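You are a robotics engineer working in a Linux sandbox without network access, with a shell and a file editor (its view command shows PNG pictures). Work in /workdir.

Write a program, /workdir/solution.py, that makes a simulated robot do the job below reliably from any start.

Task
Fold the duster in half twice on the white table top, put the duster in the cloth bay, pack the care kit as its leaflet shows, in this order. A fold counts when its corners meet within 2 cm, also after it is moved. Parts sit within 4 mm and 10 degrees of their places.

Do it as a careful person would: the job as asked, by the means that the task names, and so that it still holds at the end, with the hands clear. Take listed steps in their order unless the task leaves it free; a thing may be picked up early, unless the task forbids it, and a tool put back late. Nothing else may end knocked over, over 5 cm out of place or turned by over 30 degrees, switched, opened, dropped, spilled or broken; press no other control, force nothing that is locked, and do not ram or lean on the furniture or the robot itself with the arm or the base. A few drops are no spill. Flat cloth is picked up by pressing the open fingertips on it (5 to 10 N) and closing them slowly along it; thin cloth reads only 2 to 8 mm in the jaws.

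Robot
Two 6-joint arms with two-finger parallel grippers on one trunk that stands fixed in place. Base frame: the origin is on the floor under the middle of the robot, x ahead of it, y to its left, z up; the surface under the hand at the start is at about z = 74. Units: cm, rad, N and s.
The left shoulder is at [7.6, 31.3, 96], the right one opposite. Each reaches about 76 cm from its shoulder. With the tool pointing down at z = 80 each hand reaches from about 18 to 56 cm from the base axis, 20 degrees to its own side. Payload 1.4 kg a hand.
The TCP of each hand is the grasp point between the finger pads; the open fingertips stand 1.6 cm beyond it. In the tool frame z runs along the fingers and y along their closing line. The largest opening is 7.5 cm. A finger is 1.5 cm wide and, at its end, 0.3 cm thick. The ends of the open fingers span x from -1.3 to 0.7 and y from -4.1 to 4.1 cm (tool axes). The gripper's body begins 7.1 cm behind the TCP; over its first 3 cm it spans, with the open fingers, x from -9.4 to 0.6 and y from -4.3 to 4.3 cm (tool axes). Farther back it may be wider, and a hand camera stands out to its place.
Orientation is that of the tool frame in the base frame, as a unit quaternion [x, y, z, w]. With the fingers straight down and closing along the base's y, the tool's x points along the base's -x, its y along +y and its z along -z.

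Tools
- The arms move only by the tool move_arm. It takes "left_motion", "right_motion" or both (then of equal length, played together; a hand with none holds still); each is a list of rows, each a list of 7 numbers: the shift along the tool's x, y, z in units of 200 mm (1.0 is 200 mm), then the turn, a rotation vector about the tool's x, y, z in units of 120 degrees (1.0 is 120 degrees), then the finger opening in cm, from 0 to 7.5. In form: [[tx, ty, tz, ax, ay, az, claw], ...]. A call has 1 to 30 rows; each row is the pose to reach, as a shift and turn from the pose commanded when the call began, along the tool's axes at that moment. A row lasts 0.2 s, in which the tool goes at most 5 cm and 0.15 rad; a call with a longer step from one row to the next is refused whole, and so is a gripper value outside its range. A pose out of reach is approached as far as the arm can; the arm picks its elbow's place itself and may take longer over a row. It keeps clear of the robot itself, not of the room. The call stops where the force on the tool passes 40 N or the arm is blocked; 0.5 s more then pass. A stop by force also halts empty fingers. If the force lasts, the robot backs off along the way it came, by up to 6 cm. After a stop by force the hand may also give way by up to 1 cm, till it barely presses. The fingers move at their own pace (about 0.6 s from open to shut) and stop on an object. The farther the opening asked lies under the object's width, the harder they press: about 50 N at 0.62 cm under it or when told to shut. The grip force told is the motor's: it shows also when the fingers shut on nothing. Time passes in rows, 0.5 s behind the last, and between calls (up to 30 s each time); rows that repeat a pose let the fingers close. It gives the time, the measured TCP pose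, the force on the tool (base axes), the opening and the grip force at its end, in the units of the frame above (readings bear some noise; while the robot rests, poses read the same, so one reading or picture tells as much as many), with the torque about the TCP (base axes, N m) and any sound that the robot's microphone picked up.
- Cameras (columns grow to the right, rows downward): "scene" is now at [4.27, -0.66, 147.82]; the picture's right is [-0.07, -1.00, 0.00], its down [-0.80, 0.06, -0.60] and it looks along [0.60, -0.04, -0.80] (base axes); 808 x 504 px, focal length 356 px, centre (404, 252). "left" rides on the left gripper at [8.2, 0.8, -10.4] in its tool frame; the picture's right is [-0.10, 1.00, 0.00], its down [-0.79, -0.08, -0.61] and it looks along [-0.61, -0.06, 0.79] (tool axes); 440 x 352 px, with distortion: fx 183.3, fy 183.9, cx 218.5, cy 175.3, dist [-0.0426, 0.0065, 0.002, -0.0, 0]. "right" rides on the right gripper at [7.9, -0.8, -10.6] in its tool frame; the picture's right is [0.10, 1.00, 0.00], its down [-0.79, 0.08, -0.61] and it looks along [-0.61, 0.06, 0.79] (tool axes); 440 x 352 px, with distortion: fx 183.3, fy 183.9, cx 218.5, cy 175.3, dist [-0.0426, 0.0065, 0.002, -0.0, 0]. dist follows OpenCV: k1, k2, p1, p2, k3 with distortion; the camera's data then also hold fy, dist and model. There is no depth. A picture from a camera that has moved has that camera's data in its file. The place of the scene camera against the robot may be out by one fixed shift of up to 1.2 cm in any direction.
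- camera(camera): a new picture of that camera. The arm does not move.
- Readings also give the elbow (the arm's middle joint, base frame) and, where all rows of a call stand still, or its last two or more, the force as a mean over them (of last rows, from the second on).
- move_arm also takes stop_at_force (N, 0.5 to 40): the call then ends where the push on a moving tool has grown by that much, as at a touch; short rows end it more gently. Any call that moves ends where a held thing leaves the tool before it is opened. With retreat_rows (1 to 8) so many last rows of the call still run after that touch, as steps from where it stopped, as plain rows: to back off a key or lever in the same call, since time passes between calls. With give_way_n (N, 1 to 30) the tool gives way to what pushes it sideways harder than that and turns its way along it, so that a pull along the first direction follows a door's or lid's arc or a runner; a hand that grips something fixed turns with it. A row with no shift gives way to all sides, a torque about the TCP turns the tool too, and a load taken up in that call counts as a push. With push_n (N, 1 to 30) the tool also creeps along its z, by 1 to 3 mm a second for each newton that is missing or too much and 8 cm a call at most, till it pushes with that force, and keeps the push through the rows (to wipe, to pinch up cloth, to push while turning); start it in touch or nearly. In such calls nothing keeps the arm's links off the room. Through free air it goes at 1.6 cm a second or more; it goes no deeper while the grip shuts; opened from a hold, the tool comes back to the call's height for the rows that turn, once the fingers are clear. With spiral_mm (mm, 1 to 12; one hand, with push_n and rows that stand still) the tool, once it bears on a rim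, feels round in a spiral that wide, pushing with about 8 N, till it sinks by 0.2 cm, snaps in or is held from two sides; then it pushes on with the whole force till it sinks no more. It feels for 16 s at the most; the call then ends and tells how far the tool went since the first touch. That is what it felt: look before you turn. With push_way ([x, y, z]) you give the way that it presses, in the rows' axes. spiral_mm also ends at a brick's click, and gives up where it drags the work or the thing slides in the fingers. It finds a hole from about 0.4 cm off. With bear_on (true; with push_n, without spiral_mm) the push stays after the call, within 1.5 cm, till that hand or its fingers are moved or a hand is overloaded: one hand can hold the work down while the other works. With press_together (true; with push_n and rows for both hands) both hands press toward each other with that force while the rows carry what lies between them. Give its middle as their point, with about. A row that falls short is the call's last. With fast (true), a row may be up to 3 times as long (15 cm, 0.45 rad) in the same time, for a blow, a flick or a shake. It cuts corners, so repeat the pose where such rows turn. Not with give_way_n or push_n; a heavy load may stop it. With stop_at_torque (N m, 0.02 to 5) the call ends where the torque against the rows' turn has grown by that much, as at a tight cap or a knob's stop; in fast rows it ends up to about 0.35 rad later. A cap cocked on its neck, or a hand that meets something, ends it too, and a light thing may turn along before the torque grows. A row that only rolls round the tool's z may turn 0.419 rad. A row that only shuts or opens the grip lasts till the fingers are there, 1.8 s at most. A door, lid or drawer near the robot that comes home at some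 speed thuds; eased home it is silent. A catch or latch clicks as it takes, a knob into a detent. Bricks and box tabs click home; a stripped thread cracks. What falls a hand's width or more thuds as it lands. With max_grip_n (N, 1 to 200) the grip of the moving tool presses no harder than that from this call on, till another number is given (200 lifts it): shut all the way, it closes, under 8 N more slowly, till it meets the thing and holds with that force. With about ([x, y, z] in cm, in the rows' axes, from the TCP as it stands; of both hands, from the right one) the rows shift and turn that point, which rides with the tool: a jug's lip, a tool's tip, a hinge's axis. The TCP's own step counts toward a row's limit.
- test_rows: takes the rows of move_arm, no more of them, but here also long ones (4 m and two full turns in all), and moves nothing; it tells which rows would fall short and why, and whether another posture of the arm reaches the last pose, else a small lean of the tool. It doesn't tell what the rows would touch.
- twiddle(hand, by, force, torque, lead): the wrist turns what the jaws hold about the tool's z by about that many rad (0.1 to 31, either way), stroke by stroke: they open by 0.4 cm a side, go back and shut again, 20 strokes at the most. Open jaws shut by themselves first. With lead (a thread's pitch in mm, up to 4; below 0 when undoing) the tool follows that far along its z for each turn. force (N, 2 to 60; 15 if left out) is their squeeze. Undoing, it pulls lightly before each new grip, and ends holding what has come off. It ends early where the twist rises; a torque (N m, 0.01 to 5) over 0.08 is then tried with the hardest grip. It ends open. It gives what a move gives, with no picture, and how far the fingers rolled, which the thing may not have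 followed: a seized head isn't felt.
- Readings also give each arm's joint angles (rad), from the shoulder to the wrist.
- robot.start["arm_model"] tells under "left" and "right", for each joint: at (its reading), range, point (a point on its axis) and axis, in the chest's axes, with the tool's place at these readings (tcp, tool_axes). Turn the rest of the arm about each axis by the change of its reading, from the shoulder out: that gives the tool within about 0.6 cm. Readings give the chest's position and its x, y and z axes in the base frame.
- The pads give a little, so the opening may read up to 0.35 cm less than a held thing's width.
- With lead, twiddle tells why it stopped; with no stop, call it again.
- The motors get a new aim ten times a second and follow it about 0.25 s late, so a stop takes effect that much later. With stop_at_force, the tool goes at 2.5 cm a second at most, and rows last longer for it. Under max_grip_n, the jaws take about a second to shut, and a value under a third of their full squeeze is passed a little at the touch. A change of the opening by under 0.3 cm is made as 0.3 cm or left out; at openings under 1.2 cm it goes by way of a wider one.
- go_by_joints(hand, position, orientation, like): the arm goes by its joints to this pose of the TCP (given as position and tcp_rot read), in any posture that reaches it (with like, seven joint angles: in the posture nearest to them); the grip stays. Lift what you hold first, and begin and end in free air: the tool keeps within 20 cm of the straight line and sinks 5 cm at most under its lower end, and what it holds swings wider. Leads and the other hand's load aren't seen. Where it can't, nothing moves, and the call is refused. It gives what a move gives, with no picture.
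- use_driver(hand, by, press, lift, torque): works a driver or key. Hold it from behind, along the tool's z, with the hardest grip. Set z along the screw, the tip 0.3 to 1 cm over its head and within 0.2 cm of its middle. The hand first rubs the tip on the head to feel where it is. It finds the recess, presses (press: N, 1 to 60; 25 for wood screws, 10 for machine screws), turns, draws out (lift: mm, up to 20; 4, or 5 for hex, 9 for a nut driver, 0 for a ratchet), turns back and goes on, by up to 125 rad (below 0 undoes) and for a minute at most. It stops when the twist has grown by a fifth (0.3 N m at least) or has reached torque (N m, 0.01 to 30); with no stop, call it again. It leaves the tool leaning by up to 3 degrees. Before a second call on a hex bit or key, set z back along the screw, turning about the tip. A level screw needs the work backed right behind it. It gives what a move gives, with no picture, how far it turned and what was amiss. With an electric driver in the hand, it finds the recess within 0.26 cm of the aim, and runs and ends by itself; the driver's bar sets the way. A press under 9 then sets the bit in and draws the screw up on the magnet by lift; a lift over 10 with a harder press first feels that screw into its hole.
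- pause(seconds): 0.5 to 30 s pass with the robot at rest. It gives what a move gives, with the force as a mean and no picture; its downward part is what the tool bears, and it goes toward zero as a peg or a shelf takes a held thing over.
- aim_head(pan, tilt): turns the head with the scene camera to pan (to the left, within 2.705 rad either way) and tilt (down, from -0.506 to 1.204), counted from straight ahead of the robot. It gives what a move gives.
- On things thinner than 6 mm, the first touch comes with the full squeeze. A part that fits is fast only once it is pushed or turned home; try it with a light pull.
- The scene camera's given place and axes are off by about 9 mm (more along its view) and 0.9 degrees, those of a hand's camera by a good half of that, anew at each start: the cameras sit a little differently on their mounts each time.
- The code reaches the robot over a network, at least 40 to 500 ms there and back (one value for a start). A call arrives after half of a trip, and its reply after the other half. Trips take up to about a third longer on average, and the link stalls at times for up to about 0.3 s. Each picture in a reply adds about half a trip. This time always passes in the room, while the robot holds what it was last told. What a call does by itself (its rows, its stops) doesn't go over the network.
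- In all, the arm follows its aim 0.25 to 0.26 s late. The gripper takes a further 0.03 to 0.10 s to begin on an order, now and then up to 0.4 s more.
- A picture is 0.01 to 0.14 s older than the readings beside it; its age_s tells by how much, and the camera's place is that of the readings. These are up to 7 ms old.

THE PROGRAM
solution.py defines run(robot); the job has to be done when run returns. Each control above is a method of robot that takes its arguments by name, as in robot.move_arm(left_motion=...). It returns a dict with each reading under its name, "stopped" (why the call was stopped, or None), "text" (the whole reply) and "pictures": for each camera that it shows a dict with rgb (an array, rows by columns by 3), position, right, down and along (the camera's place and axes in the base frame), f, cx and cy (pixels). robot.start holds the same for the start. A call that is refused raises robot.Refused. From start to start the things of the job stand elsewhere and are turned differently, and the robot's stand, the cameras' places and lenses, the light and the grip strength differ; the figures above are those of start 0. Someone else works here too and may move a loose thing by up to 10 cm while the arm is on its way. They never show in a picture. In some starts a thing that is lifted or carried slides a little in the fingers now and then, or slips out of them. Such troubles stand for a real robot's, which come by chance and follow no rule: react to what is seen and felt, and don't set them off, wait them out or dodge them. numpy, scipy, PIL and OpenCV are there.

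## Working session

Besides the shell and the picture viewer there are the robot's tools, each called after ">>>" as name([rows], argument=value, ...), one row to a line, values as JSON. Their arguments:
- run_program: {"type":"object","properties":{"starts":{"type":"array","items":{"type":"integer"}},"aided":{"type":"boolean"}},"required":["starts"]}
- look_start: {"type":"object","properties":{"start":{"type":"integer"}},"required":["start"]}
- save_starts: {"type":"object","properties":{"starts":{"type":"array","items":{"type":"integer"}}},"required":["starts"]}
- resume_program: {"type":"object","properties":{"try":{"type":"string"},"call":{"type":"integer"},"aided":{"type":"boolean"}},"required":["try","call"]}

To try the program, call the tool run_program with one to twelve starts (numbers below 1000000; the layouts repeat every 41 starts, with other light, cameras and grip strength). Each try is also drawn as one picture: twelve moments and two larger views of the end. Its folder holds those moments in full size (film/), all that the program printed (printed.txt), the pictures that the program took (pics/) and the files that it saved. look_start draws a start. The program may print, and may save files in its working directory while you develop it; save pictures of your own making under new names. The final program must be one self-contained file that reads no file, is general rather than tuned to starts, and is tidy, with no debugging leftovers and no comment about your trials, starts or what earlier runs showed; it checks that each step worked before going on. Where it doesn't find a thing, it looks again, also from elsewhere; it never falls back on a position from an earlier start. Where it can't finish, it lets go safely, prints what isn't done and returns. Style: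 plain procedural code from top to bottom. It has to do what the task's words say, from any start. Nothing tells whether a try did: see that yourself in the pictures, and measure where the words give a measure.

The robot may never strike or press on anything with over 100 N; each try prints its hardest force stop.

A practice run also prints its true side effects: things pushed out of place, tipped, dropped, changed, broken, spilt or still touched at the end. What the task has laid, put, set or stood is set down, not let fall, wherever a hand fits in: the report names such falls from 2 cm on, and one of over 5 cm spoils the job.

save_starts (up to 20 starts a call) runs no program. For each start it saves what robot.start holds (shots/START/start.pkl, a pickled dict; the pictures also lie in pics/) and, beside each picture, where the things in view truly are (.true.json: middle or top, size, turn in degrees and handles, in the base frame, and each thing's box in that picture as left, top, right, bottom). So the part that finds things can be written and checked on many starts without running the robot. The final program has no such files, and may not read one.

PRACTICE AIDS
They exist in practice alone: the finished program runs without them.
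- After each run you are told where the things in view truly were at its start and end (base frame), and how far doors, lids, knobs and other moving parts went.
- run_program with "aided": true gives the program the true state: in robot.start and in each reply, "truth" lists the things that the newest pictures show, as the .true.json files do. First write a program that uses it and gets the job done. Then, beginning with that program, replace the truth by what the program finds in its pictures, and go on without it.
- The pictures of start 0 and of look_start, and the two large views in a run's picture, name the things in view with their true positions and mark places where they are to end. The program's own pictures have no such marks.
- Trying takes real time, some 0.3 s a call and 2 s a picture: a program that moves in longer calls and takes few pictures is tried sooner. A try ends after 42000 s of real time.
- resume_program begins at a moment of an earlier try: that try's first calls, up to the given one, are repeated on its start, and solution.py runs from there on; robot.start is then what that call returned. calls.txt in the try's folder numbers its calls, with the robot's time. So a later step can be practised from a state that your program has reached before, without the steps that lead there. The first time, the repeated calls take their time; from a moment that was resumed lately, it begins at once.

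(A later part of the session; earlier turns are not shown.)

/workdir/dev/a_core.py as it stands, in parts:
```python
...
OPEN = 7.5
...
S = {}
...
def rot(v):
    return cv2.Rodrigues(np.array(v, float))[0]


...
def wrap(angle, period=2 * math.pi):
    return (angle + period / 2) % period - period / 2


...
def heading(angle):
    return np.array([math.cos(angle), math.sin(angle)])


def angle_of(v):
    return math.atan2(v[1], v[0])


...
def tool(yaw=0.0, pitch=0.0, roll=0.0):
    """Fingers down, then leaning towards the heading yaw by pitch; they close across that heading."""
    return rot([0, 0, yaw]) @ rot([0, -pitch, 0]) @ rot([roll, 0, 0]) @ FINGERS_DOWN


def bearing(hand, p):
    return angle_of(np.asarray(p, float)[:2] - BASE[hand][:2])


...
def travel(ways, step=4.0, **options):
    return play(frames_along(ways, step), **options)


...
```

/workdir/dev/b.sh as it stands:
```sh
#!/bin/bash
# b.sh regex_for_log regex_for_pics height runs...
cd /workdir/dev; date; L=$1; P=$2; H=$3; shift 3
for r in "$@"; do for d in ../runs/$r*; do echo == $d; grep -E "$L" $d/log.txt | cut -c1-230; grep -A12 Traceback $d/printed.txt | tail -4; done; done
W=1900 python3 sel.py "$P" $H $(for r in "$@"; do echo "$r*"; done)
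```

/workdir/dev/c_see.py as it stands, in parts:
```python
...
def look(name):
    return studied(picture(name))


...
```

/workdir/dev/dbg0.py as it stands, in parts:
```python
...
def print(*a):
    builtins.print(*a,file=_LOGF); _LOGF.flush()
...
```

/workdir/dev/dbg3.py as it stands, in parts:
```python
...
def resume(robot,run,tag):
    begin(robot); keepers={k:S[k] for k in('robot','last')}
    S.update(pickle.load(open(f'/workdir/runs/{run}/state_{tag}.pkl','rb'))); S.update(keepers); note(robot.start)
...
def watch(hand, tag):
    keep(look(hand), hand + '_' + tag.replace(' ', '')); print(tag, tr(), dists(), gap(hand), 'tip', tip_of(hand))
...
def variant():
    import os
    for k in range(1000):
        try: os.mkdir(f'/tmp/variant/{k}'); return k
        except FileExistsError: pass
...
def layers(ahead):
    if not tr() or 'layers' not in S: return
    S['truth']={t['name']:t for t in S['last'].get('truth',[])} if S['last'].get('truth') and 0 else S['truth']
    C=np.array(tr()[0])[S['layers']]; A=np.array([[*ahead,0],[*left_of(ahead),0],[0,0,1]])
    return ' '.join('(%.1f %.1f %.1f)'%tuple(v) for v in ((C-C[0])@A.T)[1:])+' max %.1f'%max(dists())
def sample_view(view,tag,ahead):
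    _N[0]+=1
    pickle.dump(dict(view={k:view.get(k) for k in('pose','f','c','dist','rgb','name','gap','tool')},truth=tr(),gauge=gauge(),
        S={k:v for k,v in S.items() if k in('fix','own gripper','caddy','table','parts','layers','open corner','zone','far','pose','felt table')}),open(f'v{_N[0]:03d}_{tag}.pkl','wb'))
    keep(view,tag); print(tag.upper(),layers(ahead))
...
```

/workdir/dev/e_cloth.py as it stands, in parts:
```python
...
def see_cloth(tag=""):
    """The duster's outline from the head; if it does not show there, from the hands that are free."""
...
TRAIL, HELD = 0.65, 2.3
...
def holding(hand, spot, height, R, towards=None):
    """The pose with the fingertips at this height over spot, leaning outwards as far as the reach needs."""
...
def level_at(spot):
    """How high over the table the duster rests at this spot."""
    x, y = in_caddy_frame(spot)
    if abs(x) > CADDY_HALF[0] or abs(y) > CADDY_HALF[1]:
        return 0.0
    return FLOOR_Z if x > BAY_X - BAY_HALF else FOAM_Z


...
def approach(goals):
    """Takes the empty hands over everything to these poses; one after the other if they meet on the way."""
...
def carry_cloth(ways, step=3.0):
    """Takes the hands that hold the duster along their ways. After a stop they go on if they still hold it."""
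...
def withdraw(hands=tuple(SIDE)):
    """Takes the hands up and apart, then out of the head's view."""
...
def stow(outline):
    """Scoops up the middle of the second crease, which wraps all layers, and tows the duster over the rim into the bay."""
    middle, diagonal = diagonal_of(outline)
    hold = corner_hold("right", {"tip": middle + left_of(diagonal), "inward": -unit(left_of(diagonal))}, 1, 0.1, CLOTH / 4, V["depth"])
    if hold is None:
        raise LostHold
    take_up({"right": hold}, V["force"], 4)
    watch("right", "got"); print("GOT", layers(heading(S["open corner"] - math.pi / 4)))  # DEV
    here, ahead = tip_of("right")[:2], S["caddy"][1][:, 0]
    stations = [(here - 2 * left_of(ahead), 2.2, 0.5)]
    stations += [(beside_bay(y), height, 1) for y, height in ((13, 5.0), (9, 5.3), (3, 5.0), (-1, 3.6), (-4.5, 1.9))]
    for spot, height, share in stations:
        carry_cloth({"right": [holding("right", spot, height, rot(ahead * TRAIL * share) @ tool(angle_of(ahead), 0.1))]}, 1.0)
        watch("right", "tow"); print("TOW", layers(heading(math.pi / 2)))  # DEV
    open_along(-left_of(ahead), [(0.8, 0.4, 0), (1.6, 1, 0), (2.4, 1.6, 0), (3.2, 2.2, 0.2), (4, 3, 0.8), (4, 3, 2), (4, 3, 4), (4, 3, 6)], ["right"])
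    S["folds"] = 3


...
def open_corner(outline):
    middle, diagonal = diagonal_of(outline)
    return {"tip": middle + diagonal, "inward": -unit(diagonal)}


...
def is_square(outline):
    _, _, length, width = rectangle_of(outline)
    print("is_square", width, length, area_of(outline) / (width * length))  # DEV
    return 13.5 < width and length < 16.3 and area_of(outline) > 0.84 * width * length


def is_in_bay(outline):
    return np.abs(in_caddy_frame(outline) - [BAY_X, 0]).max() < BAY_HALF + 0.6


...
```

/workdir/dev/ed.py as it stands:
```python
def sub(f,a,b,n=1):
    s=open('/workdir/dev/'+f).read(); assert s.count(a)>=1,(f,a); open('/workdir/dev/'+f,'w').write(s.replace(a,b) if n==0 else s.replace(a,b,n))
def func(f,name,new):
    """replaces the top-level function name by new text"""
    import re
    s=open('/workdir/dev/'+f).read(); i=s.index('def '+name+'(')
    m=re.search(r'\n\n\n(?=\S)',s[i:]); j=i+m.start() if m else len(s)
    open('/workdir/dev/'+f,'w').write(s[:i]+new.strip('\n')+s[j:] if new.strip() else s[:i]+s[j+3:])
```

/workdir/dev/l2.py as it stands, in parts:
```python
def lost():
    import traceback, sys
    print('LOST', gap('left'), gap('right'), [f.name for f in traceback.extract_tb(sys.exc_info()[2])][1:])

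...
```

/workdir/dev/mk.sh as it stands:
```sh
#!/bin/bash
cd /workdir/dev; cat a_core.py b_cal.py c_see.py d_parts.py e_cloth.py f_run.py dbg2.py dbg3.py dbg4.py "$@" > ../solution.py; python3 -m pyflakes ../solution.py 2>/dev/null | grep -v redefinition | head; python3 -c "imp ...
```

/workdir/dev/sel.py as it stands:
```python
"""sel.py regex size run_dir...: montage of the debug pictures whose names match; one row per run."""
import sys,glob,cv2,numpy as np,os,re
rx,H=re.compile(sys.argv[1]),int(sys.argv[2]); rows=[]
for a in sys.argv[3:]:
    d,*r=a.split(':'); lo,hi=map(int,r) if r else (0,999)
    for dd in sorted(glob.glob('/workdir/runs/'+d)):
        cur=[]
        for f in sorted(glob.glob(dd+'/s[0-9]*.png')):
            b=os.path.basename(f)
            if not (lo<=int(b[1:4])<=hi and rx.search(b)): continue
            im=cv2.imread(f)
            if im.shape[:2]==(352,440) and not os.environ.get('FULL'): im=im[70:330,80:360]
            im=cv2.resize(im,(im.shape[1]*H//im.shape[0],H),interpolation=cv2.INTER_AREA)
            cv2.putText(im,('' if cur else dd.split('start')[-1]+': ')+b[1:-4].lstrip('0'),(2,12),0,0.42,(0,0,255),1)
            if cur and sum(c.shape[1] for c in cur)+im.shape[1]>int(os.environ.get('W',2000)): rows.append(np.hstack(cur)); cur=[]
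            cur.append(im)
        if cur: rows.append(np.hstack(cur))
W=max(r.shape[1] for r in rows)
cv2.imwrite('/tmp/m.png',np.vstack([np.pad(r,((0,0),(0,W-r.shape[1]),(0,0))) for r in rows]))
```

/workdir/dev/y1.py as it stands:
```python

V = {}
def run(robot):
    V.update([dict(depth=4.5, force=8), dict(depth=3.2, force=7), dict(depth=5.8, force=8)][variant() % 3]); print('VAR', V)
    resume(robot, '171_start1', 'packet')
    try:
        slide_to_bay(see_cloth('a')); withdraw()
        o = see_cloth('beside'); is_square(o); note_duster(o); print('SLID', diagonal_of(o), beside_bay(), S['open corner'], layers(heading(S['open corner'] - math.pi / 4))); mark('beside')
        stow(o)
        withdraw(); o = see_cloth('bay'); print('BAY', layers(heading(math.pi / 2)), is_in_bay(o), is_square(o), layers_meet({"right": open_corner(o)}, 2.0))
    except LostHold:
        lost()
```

View /tmp/m.png

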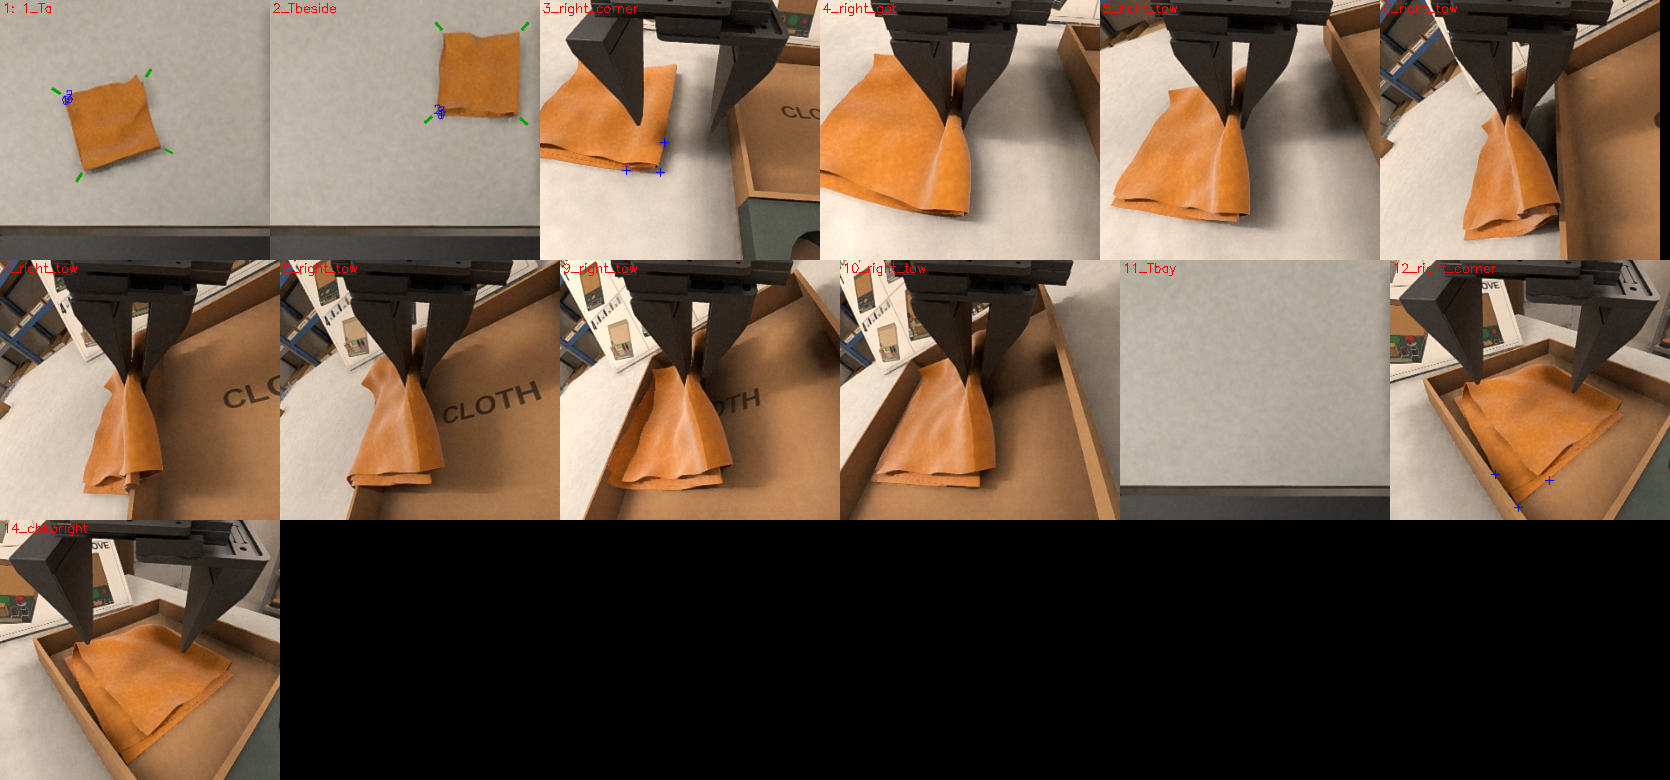

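```bash
cd /workdir/dev; sed -i 's/V.update(\[.*\]\[variant() % 3\])/V.update([dict(depth=2.4, force=6), dict(depth=3.2, force=7), dict(depth=5.8, force=8)][variant() % 3])/' y1.py; rm -rf /tmp/variant/*; ./mk.sh l2.py y1.py
```

```text
(no output)
```

>>> resume_program(try="171_start1", call=328, aided=true)

```text
start 1: the program ran to its end; ended at 686 s after 50 calls; force stops 0; side effects: none; picture: runs/173_start1/film.png
truly, at the start (base frame, cm): duster middle [46.8, -9.9, 76.3], its own corners [[42.0, -10.0, 74.1], [47.0, -18.9, 74.1], [41.4, -12.8, 78.1], [45.3, 1.7, 74.1]], 20% lying open; white table top top [56.0, -7.0, 74.0], turned -90.0 degrees; cloth bay top [49.5, -39.5, 74.4], turned -90.0 degrees; worktop oil bottle middle [41.2, 33.7, 79.6], turned 100.0 degrees; green beeswax tin middle [39.8, 13.2, 76.3], turned 169.0 degrees; touch up pot middle [34.1, 33.1, 76.9], turned 22.0 degrees; cork block middle [67.2, 37.2, 77.7], turned -61.0 degrees; brown filler stick middle [35.2, 22.5, 77.0], turned 163.0 degrees; white filler stick middle [25.9, 11.2, 77.0], turned 16.0 degrees; black filler stick middle [52.5, 30.4, 77.0], turned 38.0 degrees; yellow filler stick middle [59.9, 8.6, 77.0], turned -160.0 degrees; care kit caddy middle [43.1, -39.5, 75.7], turned -90.0 degrees
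truly, at the end (base frame, cm): duster middle [49.4, -38.9, 75.0], its own corners [[41.8, -31.9, 74.5], [41.7, -31.9, 75.0], [44.6, -31.0, 74.6], [44.4, -32.5, 75.3]], 26% lying open; white table top top [56.0, -7.0, 74.0], turned -90.0 degrees; cloth bay top [49.5, -39.5, 74.4], turned -90.0 degrees; worktop oil bottle middle [41.2, 33.7, 79.6], turned 100.0 degrees; green beeswax tin middle [45.4, 44.1, 76.3], turned -146.0 degrees; touch up pot middle [34.1, 33.1, 76.9], turned 22.0 degrees; cork block middle [67.2, 37.2, 77.7], turned -61.0 degrees; brown filler stick middle [27.7, 37.7, 77.0], turned -161.0 degrees; white filler stick middle [34.9, 41.5, 77.0], turned 108.0 degrees; black filler stick middle [52.5, 30.4, 77.0], turned 38.0 degrees; yellow filler stick middle [27.3, 44.7, 77.0], turned -101.0 degrees; care kit caddy middle [43.1, -39.5, 75.7], turned -90.0 degrees; care kit leaflet middle [77.6, -28.9, 87.3], turned -93.0 degrees; folded shorts middle [41.0, 73.8, 76.4], turned -89.0 degrees; folded shorts middle [40.4, 72.9, 74.8], turned -91.0 degrees
```

>>> resume_program(try="171_start1", call=328, aided=true)

```text
start 1: the program ran to its end; ended at 680 s after 46 calls; force stops 0; side effects: none; picture: runs/174_start1/film.png
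truly, at the start (base frame, cm): duster middle [46.8, -9.9, 76.3], its own corners [[42.0, -10.0, 74.1], [47.0, -18.9, 74.1], [41.4, -12.8, 78.1], [45.3, 1.7, 74.1]], 20% lying open; white table top top [56.0, -7.0, 74.0], turned -90.0 degrees; cloth bay top [49.5, -39.5, 74.4], turned -90.0 degrees; worktop oil bottle middle [41.2, 33.7, 79.6], turned 100.0 degrees; green beeswax tin middle [39.8, 13.2, 76.3], turned 169.0 degrees; touch up pot middle [34.1, 33.1, 76.9], turned 22.0 degrees; cork block middle [67.2, 37.2, 77.7], turned -61.0 degrees; brown filler stick middle [35.2, 22.5, 77.0], turned 163.0 degrees; white filler stick middle [25.9, 11.2, 77.0], turned 16.0 degrees; black filler stick middle [52.5, 30.4, 77.0], turned 38.0 degrees; yellow filler stick middle [59.9, 8.6, 77.0], turned -160.0 degrees; care kit caddy middle [43.1, -39.5, 75.7], turned -90.0 degrees
truly, at the end (base frame, cm): duster middle [49.7, -38.0, 74.7], its own corners [[42.2, -32.3, 74.5], [42.0, -31.8, 74.6], [42.9, -31.3, 74.6], [43.1, -31.2, 75.4]], 25% lying open; white table top top [56.0, -7.0, 74.0], turned -90.0 degrees; cloth bay top [49.5, -39.5, 74.4], turned -90.0 degrees; worktop oil bottle middle [41.2, 33.7, 79.6], turned 100.0 degrees; green beeswax tin middle [45.4, 44.1, 76.3], turned -146.0 degrees; touch up pot middle [34.1, 33.1, 76.9], turned 22.0 degrees; cork block middle [67.2, 37.2, 77.7], turned -61.0 degrees; brown filler stick middle [27.7, 37.7, 77.0], turned -161.0 degrees; white filler stick middle [34.9, 41.5, 77.0], turned 108.0 degrees; black filler stick middle [52.5, 30.4, 77.0], turned 38.0 degrees; yellow filler stick middle [27.3, 44.7, 77.0], turned -101.0 degrees; care kit caddy middle [43.1, -39.5, 75.7], turned -90.0 degrees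; care kit leaflet middle [77.6, -28.9, 87.3], turned -93.0 degrees; folded shorts middle [41.0, 73.8, 76.4], turned -89.0 degrees; folded shorts middle [40.4, 72.9, 74.8], turned -91.0 degrees
```

```bash
cd /workdir/dev; ./b.sh 'VAR|SLID|GOT|TOW|BAY|pinch|LOST|MEASURE|PLAY' 'right' 260 173 174
```

```text
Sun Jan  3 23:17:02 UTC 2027
== ../runs/173_start1
   0.0 VAR {'depth': 2.4, 'force': 6}
 624.1 SLID (array([ 49.7 , -15.01]), array([-7.53,  7.96])) [ 49.95 -14.78] 2.327972705804666 (-0.0 0.1 0.1) (0.6 -0.9 0.1) (-0.2 -0.7 1.0) max 1.2
 642.5    PLAY stopped in row 3 (right hand): the held thing left the tool; the commanded pose is now the measured one []
 642.5    pinch right [ 48.75 -21.54] open 3.6 down [ 0.11 -0.37  0.38] got [0.61 1.82 0.26] gap 0.0 (3, [-5.9, 12.7, -0.2])
 659.2    pinch right [ 48.2  -20.02] open 4.4 down [-0.02  0.07  0.2 ] got [0.05 1.01 0.22] gap 0.25 (3, [-5.4, 11.5, -0.4])
 659.2 GOT (0.2 0.1 0.1) (0.5 -0.9 0.1) (-0.7 -0.9 1.1) max 1.7
 661.6 TOW (0.2 0.1 0.1) (0.5 -0.9 0.1) (-0.8 -0.9 1.0) max 1.7
 664.5 TOW (0.1 0.1 0.0) (0.4 -1.8 0.1) (-1.1 -1.8 0.9) max 2.4
 666.7 TOW (0.1 0.1 0.1) (0.3 -2.1 0.1) (-1.2 -1.9 0.8) max 2.5
 669.4 TOW (0.6 0.1 0.3) (1.2 -2.2 0.1) (0.7 -2.2 1.8) max 2.9
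 671.7 TOW (-0.3 -0.1 1.0) (0.0 -2.8 1.7) (-0.9 -2.8 1.1) max 3.3
 673.8 TOW (0.1 0.0 0.5) (0.9 -2.8 0.1) (-0.7 -2.6 0.8) max 2.9
 685.3 MEASURE 3 right 3.2 4.1
 685.3 BAY (-0.0 0.1 0.5) (0.9 -2.8 0.1) (-0.6 -2.6 0.8) max 3.1 True False False
== ../runs/174_start1
   0.0 VAR {'depth': 3.2, 'force': 7}
 629.7 SLID (array([ 49.23, -15.09]), array([-7.62,  7.87])) [ 49.95 -14.78] 2.339865717442688 (-0.0 0.1 0.1) (0.6 -0.9 0.1) (-0.2 -0.7 1.0) max 1.2
 653.0    pinch right [ 48.51 -21.01] open 4.4 down [0.01 0.05 0.17] got [-0.06  2.16  0.19] gap 0.25 (3, [-6.0, 11.9, -0.1])
 653.0 GOT (0.1 0.1 0.1) (0.8 -0.8 0.1) (0.2 -0.6 1.0) max 1.2
 655.4 TOW (0.2 0.1 0.1) (1.0 -0.7 0.1) (0.5 -0.6 1.0) max 1.3
 658.4 TOW (0.2 0.2 0.1) (1.1 -0.5 0.1) (0.6 -0.6 1.0) max 1.3
 660.6 TOW (0.3 0.1 0.1) (1.1 -0.7 0.1) (0.7 -0.7 1.0) max 1.4
 663.4 TOW (0.1 0.3 0.0) (0.3 -0.5 -0.6) (0.9 -0.6 -0.1) max 1.2
 665.7 TOW (0.4 0.1 0.1) (0.8 -0.7 1.2) (0.6 -1.0 2.1) max 2.4
 668.0 TOW (0.4 0.2 0.1) (1.0 -0.7 0.1) (1.1 -0.9 0.9) max 1.7
 679.2 MEASURE 3 right 8.6 8.6
 679.2 BAY (0.5 0.2 0.1) (1.0 -0.7 0.1) (1.1 -0.9 0.9) max 1.7 True True False
```

View /tmp/m.png

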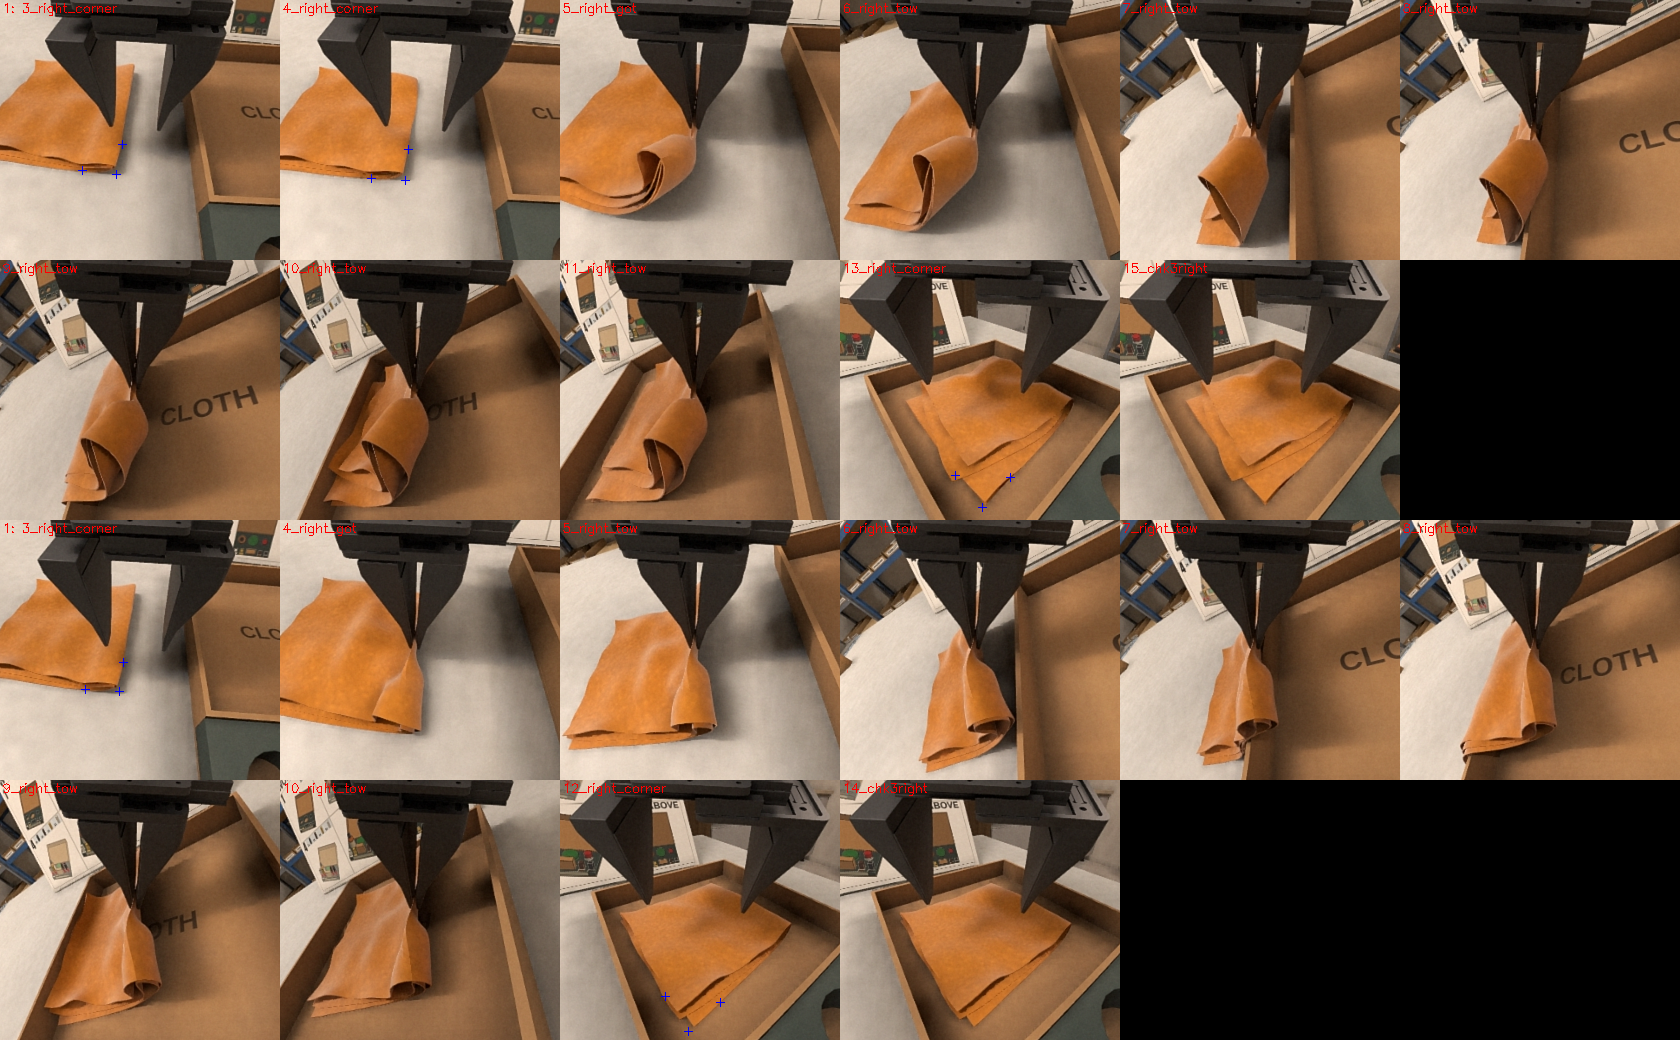

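```bash
cd /workdir/dev; grep -n pause ../runs/174*/calls.txt | tail -1; cat > /tmp/e.py <<'E'
from ed import *
sub('e_cloth.py','''    for spot, height, share in stations:
        carry_cloth({"right": [holding("right", spot, height, rot(ahead * TRAIL * share) @ tool(angle_of(ahead), 0.1))]}, 1.0)
        watch("right", "tow"); print("TOW", layers(heading(math.pi / 2)))  # DEV
''','''    carry_cloth({"right": [holding("right", spot, height, rot(ahead * TRAIL * share) @ tool(angle_of(ahead), 0.1))
                           for spot, height, share in stations]}, 1.0)
    watch("right", "tow"); print("TOW", layers(heading(math.pi / 2)))  # DEV
''')
sub('e_cloth.py','(-1, 3.6), (-4.5, 1.9))]','(-1.5, 3.6), (-5.5, 1.9))]')
E
PYTHONPATH=. python3 /tmp/e.py; cat >> dbg4.py <<'E'

def more_views(hand, corner):
    S['far'] = {hand: corner}; S['grip'][hand] = OPEN; lv = level_at(corner['tip'] + 5 * corner['inward'])
    for k, (inside, height, pitch) in enumerate(((6.5, 2.4 + 8 * lv, 0.62 - 0.5 * lv), (8, 2.2 + 3 * lv, 0.15), (7, 2.2 + 3 * lv, -0.3))):
        spot = corner['tip'] + inside * corner['inward']
        yaw = bearing(hand, spot) + np.clip(wrap(angle_of(corner["inward"]) - bearing(hand, spot)), -1.7, 1.7)
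        pose = holding(hand, spot, height, tool(yaw, pitch))
        travel({hand: [pose] * 2}) if k else approach({hand: pose})
        sample_view(look(hand), 'mv%d_%d%s' % (k, S['folds'], hand), heading(S.get('open corner', 0) - math.pi / 4))
E
cat > y1.py <<'E'

V = {}
def run(robot):
    V.update([dict(depth=2.8, force=7), dict(depth=3.6, force=7), dict(depth=3.1, force=7), dict(depth=5.8, force=8)][variant() % 4]); print('VAR', V)
    resume(robot, '174_start1', 'beside')
    try:
        stow(see_cloth('beside'))
        withdraw(); o = see_cloth('bay'); print('BAY', layers(heading(math.pi / 2)), is_in_bay(o), is_square(o)); more_views('right', open_corner(o))
    except LostHold:
        lost()
E
rm -rf /tmp/variant/*; ./mk.sh l2.py y1.py; ls ../runs/*/v*chk*.pkl | wc -l;  ls ../runs/*/v*.pkl | sed 's/.*v[0-9]*_//' | sort | uniq -c
```

```text
343:343 631.6 s pause
47
     14 bay.pkl
     17 chk1left.pkl
     17 chk1right.pkl
      8 chk2left.pkl
      5 chk3right.pkl
      8 drawn.pkl
      9 gotleft.pkl
      9 gotright.pkl
      9 hang2.pkl
     37 oneleft.pkl
     37 oneright.pkl
     15 packet.pkl
      4 pkcorner.pkl
      4 pklow.pkl
      4 pktop.pkl
     13 tentraised.pkl
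      4 two.pkl
      6 twoleft.pkl
      5 tworight.pkl
```

>>> resume_program(try="174_start1", call=343, aided=true)

```text
start 1: the program ran to its end; ended at 679 s after 27 calls; force stops 0; side effects: none; picture: runs/175_start1/film.png
truly, at the start (base frame, cm): duster middle [46.8, -9.9, 76.3], its own corners [[42.0, -10.0, 74.1], [47.0, -18.9, 74.1], [41.4, -12.8, 78.1], [45.3, 1.7, 74.1]], 20% lying open; white table top top [56.0, -7.0, 74.0], turned -90.0 degrees; cloth bay top [49.5, -39.5, 74.4], turned -90.0 degrees; worktop oil bottle middle [41.2, 33.7, 79.6], turned 100.0 degrees; green beeswax tin middle [39.8, 13.2, 76.3], turned 169.0 degrees; touch up pot middle [34.1, 33.1, 76.9], turned 22.0 degrees; cork block middle [67.2, 37.2, 77.7], turned -61.0 degrees; brown filler stick middle [35.2, 22.5, 77.0], turned 163.0 degrees; white filler stick middle [25.9, 11.2, 77.0], turned 16.0 degrees; black filler stick middle [52.5, 30.4, 77.0], turned 38.0 degrees; yellow filler stick middle [59.9, 8.6, 77.0], turned -160.0 degrees; care kit caddy middle [43.1, -39.5, 75.7], turned -90.0 degrees
truly, at the end (base frame, cm): duster middle [49.7, -38.8, 74.8], its own corners [[42.1, -32.6, 74.5], [42.1, -32.3, 74.6], [43.1, -31.8, 74.6], [43.2, -32.0, 75.4]], 26% lying open; white table top top [56.0, -7.0, 74.0], turned -90.0 degrees; cloth bay top [49.5, -39.5, 74.4], turned -90.0 degrees; worktop oil bottle middle [41.2, 33.7, 79.6], turned 100.0 degrees; green beeswax tin middle [45.4, 44.1, 76.3], turned -146.0 degrees; touch up pot middle [34.1, 33.1, 76.9], turned 22.0 degrees; cork block middle [67.2, 37.2, 77.7], turned -61.0 degrees; brown filler stick middle [27.7, 37.7, 77.0], turned -161.0 degrees; white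 filler stick middle [34.9, 41.5, 77.0], turned 108.0 degrees; black filler stick middle [52.5, 30.4, 77.0], turned 38.0 degrees; yellow filler stick middle [27.3, 44.7, 77.0], turned -101.0 degrees; care kit caddy middle [43.1, -39.5, 75.7], turned -90.0 degrees; care kit leaflet middle [77.6, -28.9, 87.3], turned -93.0 degrees; folded shorts middle [41.0, 73.8, 76.4], turned -89.0 degrees; folded shorts middle [40.4, 72.9, 74.8], turned -91.0 degrees
```

>>> resume_program(try="174_start1", call=343, aided=true)

```text
start 1: the program ran to its end; ended at 680 s after 27 calls; force stops 0; side effects: none; picture: runs/176_start1/film.png
truly, at the start (base frame, cm): duster middle [46.8, -9.9, 76.3], its own corners [[42.0, -10.0, 74.1], [47.0, -18.9, 74.1], [41.4, -12.8, 78.1], [45.3, 1.7, 74.1]], 20% lying open; white table top top [56.0, -7.0, 74.0], turned -90.0 degrees; cloth bay top [49.5, -39.5, 74.4], turned -90.0 degrees; worktop oil bottle middle [41.2, 33.7, 79.6], turned 100.0 degrees; green beeswax tin middle [39.8, 13.2, 76.3], turned 169.0 degrees; touch up pot middle [34.1, 33.1, 76.9], turned 22.0 degrees; cork block middle [67.2, 37.2, 77.7], turned -61.0 degrees; brown filler stick middle [35.2, 22.5, 77.0], turned 163.0 degrees; white filler stick middle [25.9, 11.2, 77.0], turned 16.0 degrees; black filler stick middle [52.5, 30.4, 77.0], turned 38.0 degrees; yellow filler stick middle [59.9, 8.6, 77.0], turned -160.0 degrees; care kit caddy middle [43.1, -39.5, 75.7], turned -90.0 degrees
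truly, at the end (base frame, cm): duster middle [49.7, -38.8, 74.7], its own corners [[42.1, -33.1, 74.5], [41.9, -32.7, 74.6], [42.9, -32.0, 74.6], [43.1, -32.0, 75.4]], 26% lying open; white table top top [56.0, -7.0, 74.0], turned -90.0 degrees; cloth bay top [49.5, -39.5, 74.4], turned -90.0 degrees; worktop oil bottle middle [41.2, 33.7, 79.6], turned 100.0 degrees; green beeswax tin middle [45.4, 44.1, 76.3], turned -146.0 degrees; touch up pot middle [34.1, 33.1, 76.9], turned 22.0 degrees; cork block middle [67.2, 37.2, 77.7], turned -61.0 degrees; brown filler stick middle [27.7, 37.7, 77.0], turned -161.0 degrees; white filler stick middle [34.9, 41.5, 77.0], turned 108.0 degrees; black filler stick middle [52.5, 30.4, 77.0], turned 38.0 degrees; yellow filler stick middle [27.3, 44.7, 77.0], turned -101.0 degrees; care kit caddy middle [43.1, -39.5, 75.7], turned -90.0 degrees; care kit leaflet middle [77.6, -28.9, 87.3], turned -93.0 degrees; folded shorts middle [41.0, 73.8, 76.4], turned -89.0 degrees; folded shorts middle [40.4, 72.9, 74.8], turned -91.0 degrees
```

>>> resume_program(try="174_start1", call=343, aided=true)

```text
start 1: the program ran to its end; ended at 679 s after 27 calls; force stops 0; side effects: none; picture: runs/177_start1/film.png
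truly, at the start (base frame, cm): duster middle [46.8, -9.9, 76.3], its own corners [[42.0, -10.0, 74.1], [47.0, -18.9, 74.1], [41.4, -12.8, 78.1], [45.3, 1.7, 74.1]], 20% lying open; white table top top [56.0, -7.0, 74.0], turned -90.0 degrees; cloth bay top [49.5, -39.5, 74.4], turned -90.0 degrees; worktop oil bottle middle [41.2, 33.7, 79.6], turned 100.0 degrees; green beeswax tin middle [39.8, 13.2, 76.3], turned 169.0 degrees; touch up pot middle [34.1, 33.1, 76.9], turned 22.0 degrees; cork block middle [67.2, 37.2, 77.7], turned -61.0 degrees; brown filler stick middle [35.2, 22.5, 77.0], turned 163.0 degrees; white filler stick middle [25.9, 11.2, 77.0], turned 16.0 degrees; black filler stick middle [52.5, 30.4, 77.0], turned 38.0 degrees; yellow filler stick middle [59.9, 8.6, 77.0], turned -160.0 degrees; care kit caddy middle [43.1, -39.5, 75.7], turned -90.0 degrees
truly, at the end (base frame, cm): duster middle [49.5, -38.8, 74.7], its own corners [[41.9, -32.6, 74.5], [41.9, -32.4, 74.6], [42.8, -32.0, 74.6], [43.0, -32.1, 75.3]], 25% lying open; white table top top [56.0, -7.0, 74.0], turned -90.0 degrees; cloth bay top [49.5, -39.5, 74.4], turned -90.0 degrees; worktop oil bottle middle [41.2, 33.7, 79.6], turned 100.0 degrees; green beeswax tin middle [45.4, 44.1, 76.3], turned -146.0 degrees; touch up pot middle [34.1, 33.1, 76.9], turned 22.0 degrees; cork block middle [67.2, 37.2, 77.7], turned -61.0 degrees; brown filler stick middle [27.7, 37.7, 77.0], turned -161.0 degrees; white filler stick middle [34.9, 41.5, 77.0], turned 108.0 degrees; black filler stick middle [52.5, 30.4, 77.0], turned 38.0 degrees; yellow filler stick middle [27.3, 44.7, 77.0], turned -101.0 degrees; care kit caddy middle [43.1, -39.5, 75.7], turned -90.0 degrees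; care kit leaflet middle [77.6, -28.9, 87.3], turned -93.0 degrees; folded shorts middle [41.0, 73.8, 76.4], turned -89.0 degrees; folded shorts middle [40.4, 72.9, 74.8], turned -91.0 degrees
```

>>> resume_program(try="174_start1", call=343, aided=true)

```text
start 1: the program ran to its end; ended at 682 s after 27 calls; force stops 0; side effects: none; picture: runs/178_start1/film.png
truly, at the start (base frame, cm): duster middle [46.8, -9.9, 76.3], its own corners [[42.0, -10.0, 74.1], [47.0, -18.9, 74.1], [41.4, -12.8, 78.1], [45.3, 1.7, 74.1]], 20% lying open; white table top top [56.0, -7.0, 74.0], turned -90.0 degrees; cloth bay top [49.5, -39.5, 74.4], turned -90.0 degrees; worktop oil bottle middle [41.2, 33.7, 79.6], turned 100.0 degrees; green beeswax tin middle [39.8, 13.2, 76.3], turned 169.0 degrees; touch up pot middle [34.1, 33.1, 76.9], turned 22.0 degrees; cork block middle [67.2, 37.2, 77.7], turned -61.0 degrees; brown filler stick middle [35.2, 22.5, 77.0], turned 163.0 degrees; white filler stick middle [25.9, 11.2, 77.0], turned 16.0 degrees; black filler stick middle [52.5, 30.4, 77.0], turned 38.0 degrees; yellow filler stick middle [59.9, 8.6, 77.0], turned -160.0 degrees; care kit caddy middle [43.1, -39.5, 75.7], turned -90.0 degrees
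truly, at the end (base frame, cm): duster middle [50.3, -39.7, 75.0], its own corners [[44.1, -31.3, 74.5], [44.4, -31.5, 74.6], [45.9, -31.9, 74.7], [45.3, -33.5, 75.5]], 26% lying open; white table top top [56.0, -7.0, 74.0], turned -90.0 degrees; cloth bay top [49.5, -39.5, 74.4], turned -90.0 degrees; worktop oil bottle middle [41.2, 33.7, 79.6], turned 100.0 degrees; green beeswax tin middle [45.4, 44.1, 76.3], turned -146.0 degrees; touch up pot middle [34.1, 33.1, 76.9], turned 22.0 degrees; cork block middle [67.2, 37.2, 77.7], turned -61.0 degrees; brown filler stick middle [27.7, 37.7, 77.0], turned -161.0 degrees; white filler stick middle [34.9, 41.5, 77.0], turned 108.0 degrees; black filler stick middle [52.5, 30.4, 77.0], turned 38.0 degrees; yellow filler stick middle [27.3, 44.7, 77.0], turned -101.0 degrees; care kit caddy middle [43.1, -39.5, 75.7], turned -90.0 degrees; care kit leaflet middle [77.6, -28.9, 87.3], turned -93.0 degrees; folded shorts middle [41.0, 73.8, 76.4], turned -89.0 degrees; folded shorts middle [40.4, 72.9, 74.8], turned -91.0 degrees
```

```bash
cd /workdir/dev; ./b.sh 'VAR|SLID|GOT|TOW|BAY|pinch|LOST|MEASURE|PLAY' 'got|tow|mv' 300 175 176 177 178
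```

```text
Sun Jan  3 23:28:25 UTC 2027
== ../runs/175_start1
   0.0 VAR {'depth': 2.8, 'force': 7}
 653.5    pinch right [ 48.44 -21.32] open 4.0 down [-0.01  0.19  0.15] got [-0.07  1.94  0.19] gap 0.5 (3, [-4.7, 12.7, -0.2])
 653.5 GOT (-0.0 0.1 0.1) (0.5 -0.9 0.1) (-0.1 -0.7 1.0) max 1.2
 662.6 TOW (0.3 0.0 0.1) (0.8 -1.0 0.1) (0.5 -1.1 0.9) max 1.5
 670.2 BAY (0.3 0.0 0.1) (0.8 -1.0 0.1) (0.6 -1.1 0.9) max 1.5 True True
== ../runs/176_start1
   0.0 VAR {'depth': 3.6, 'force': 7}
 654.4    pinch right [ 48.44 -21.02] open 4.8 down [0.06 0.07 0.17] got [-0.05  2.4   0.2 ] gap 0.25 (0, [-6.4, 11.5, -1.2])
 654.4 GOT (0.3 0.1 0.1) (1.0 -0.8 0.1) (0.4 -0.6 1.0) max 1.3
 663.6 TOW (0.3 0.2 0.1) (1.1 -0.8 0.1) (1.1 -1.0 0.9) max 1.7
 671.5 BAY (0.4 0.2 0.1) (1.1 -0.8 0.1) (1.1 -1.0 0.9) max 1.7 True True
== ../runs/177_start1
   0.0 VAR {'depth': 3.1, 'force': 7}
 653.6    pinch right [ 48.44 -21.27] open 4.3 down [0.02 0.13 0.15] got [-0.12  2.14  0.2 ] gap 0.3 (3, [-5.2, 12.6, -0.1])
 653.6 GOT (-0.0 0.1 0.1) (0.7 -0.9 0.1) (0.1 -0.7 1.0) max 1.2
 662.9 TOW (0.2 0.1 0.1) (0.5 -0.8 0.1) (0.5 -1.0 0.9) max 1.4
 670.5 BAY (0.2 0.0 0.1) (0.6 -0.9 0.1) (0.5 -1.1 0.8) max 1.4 True True
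== ../runs/178_start1
   0.0 VAR {'depth': 5.8, 'force': 8}
 654.9    pinch right [ 48.44 -19.82] open 7.0 down [ 0.   -0.04  0.13] got [-0.05  3.13  0.23] gap 0.28 (3, [-4.6, 9.6, 0.4])
 654.9 GOT (0.3 0.0 0.1) (1.0 -1.0 0.1) (-0.8 -0.5 1.2) max 2.2
 664.7 TOW (-0.3 -0.3 0.1) (-1.0 -1.8 0.2) (-2.7 -1.4 0.9) max 3.2
 672.3 BAY (-0.2 -0.3 0.1) (-0.6 -1.8 0.2) (-2.2 -1.2 1.0) max 2.7 False False
```

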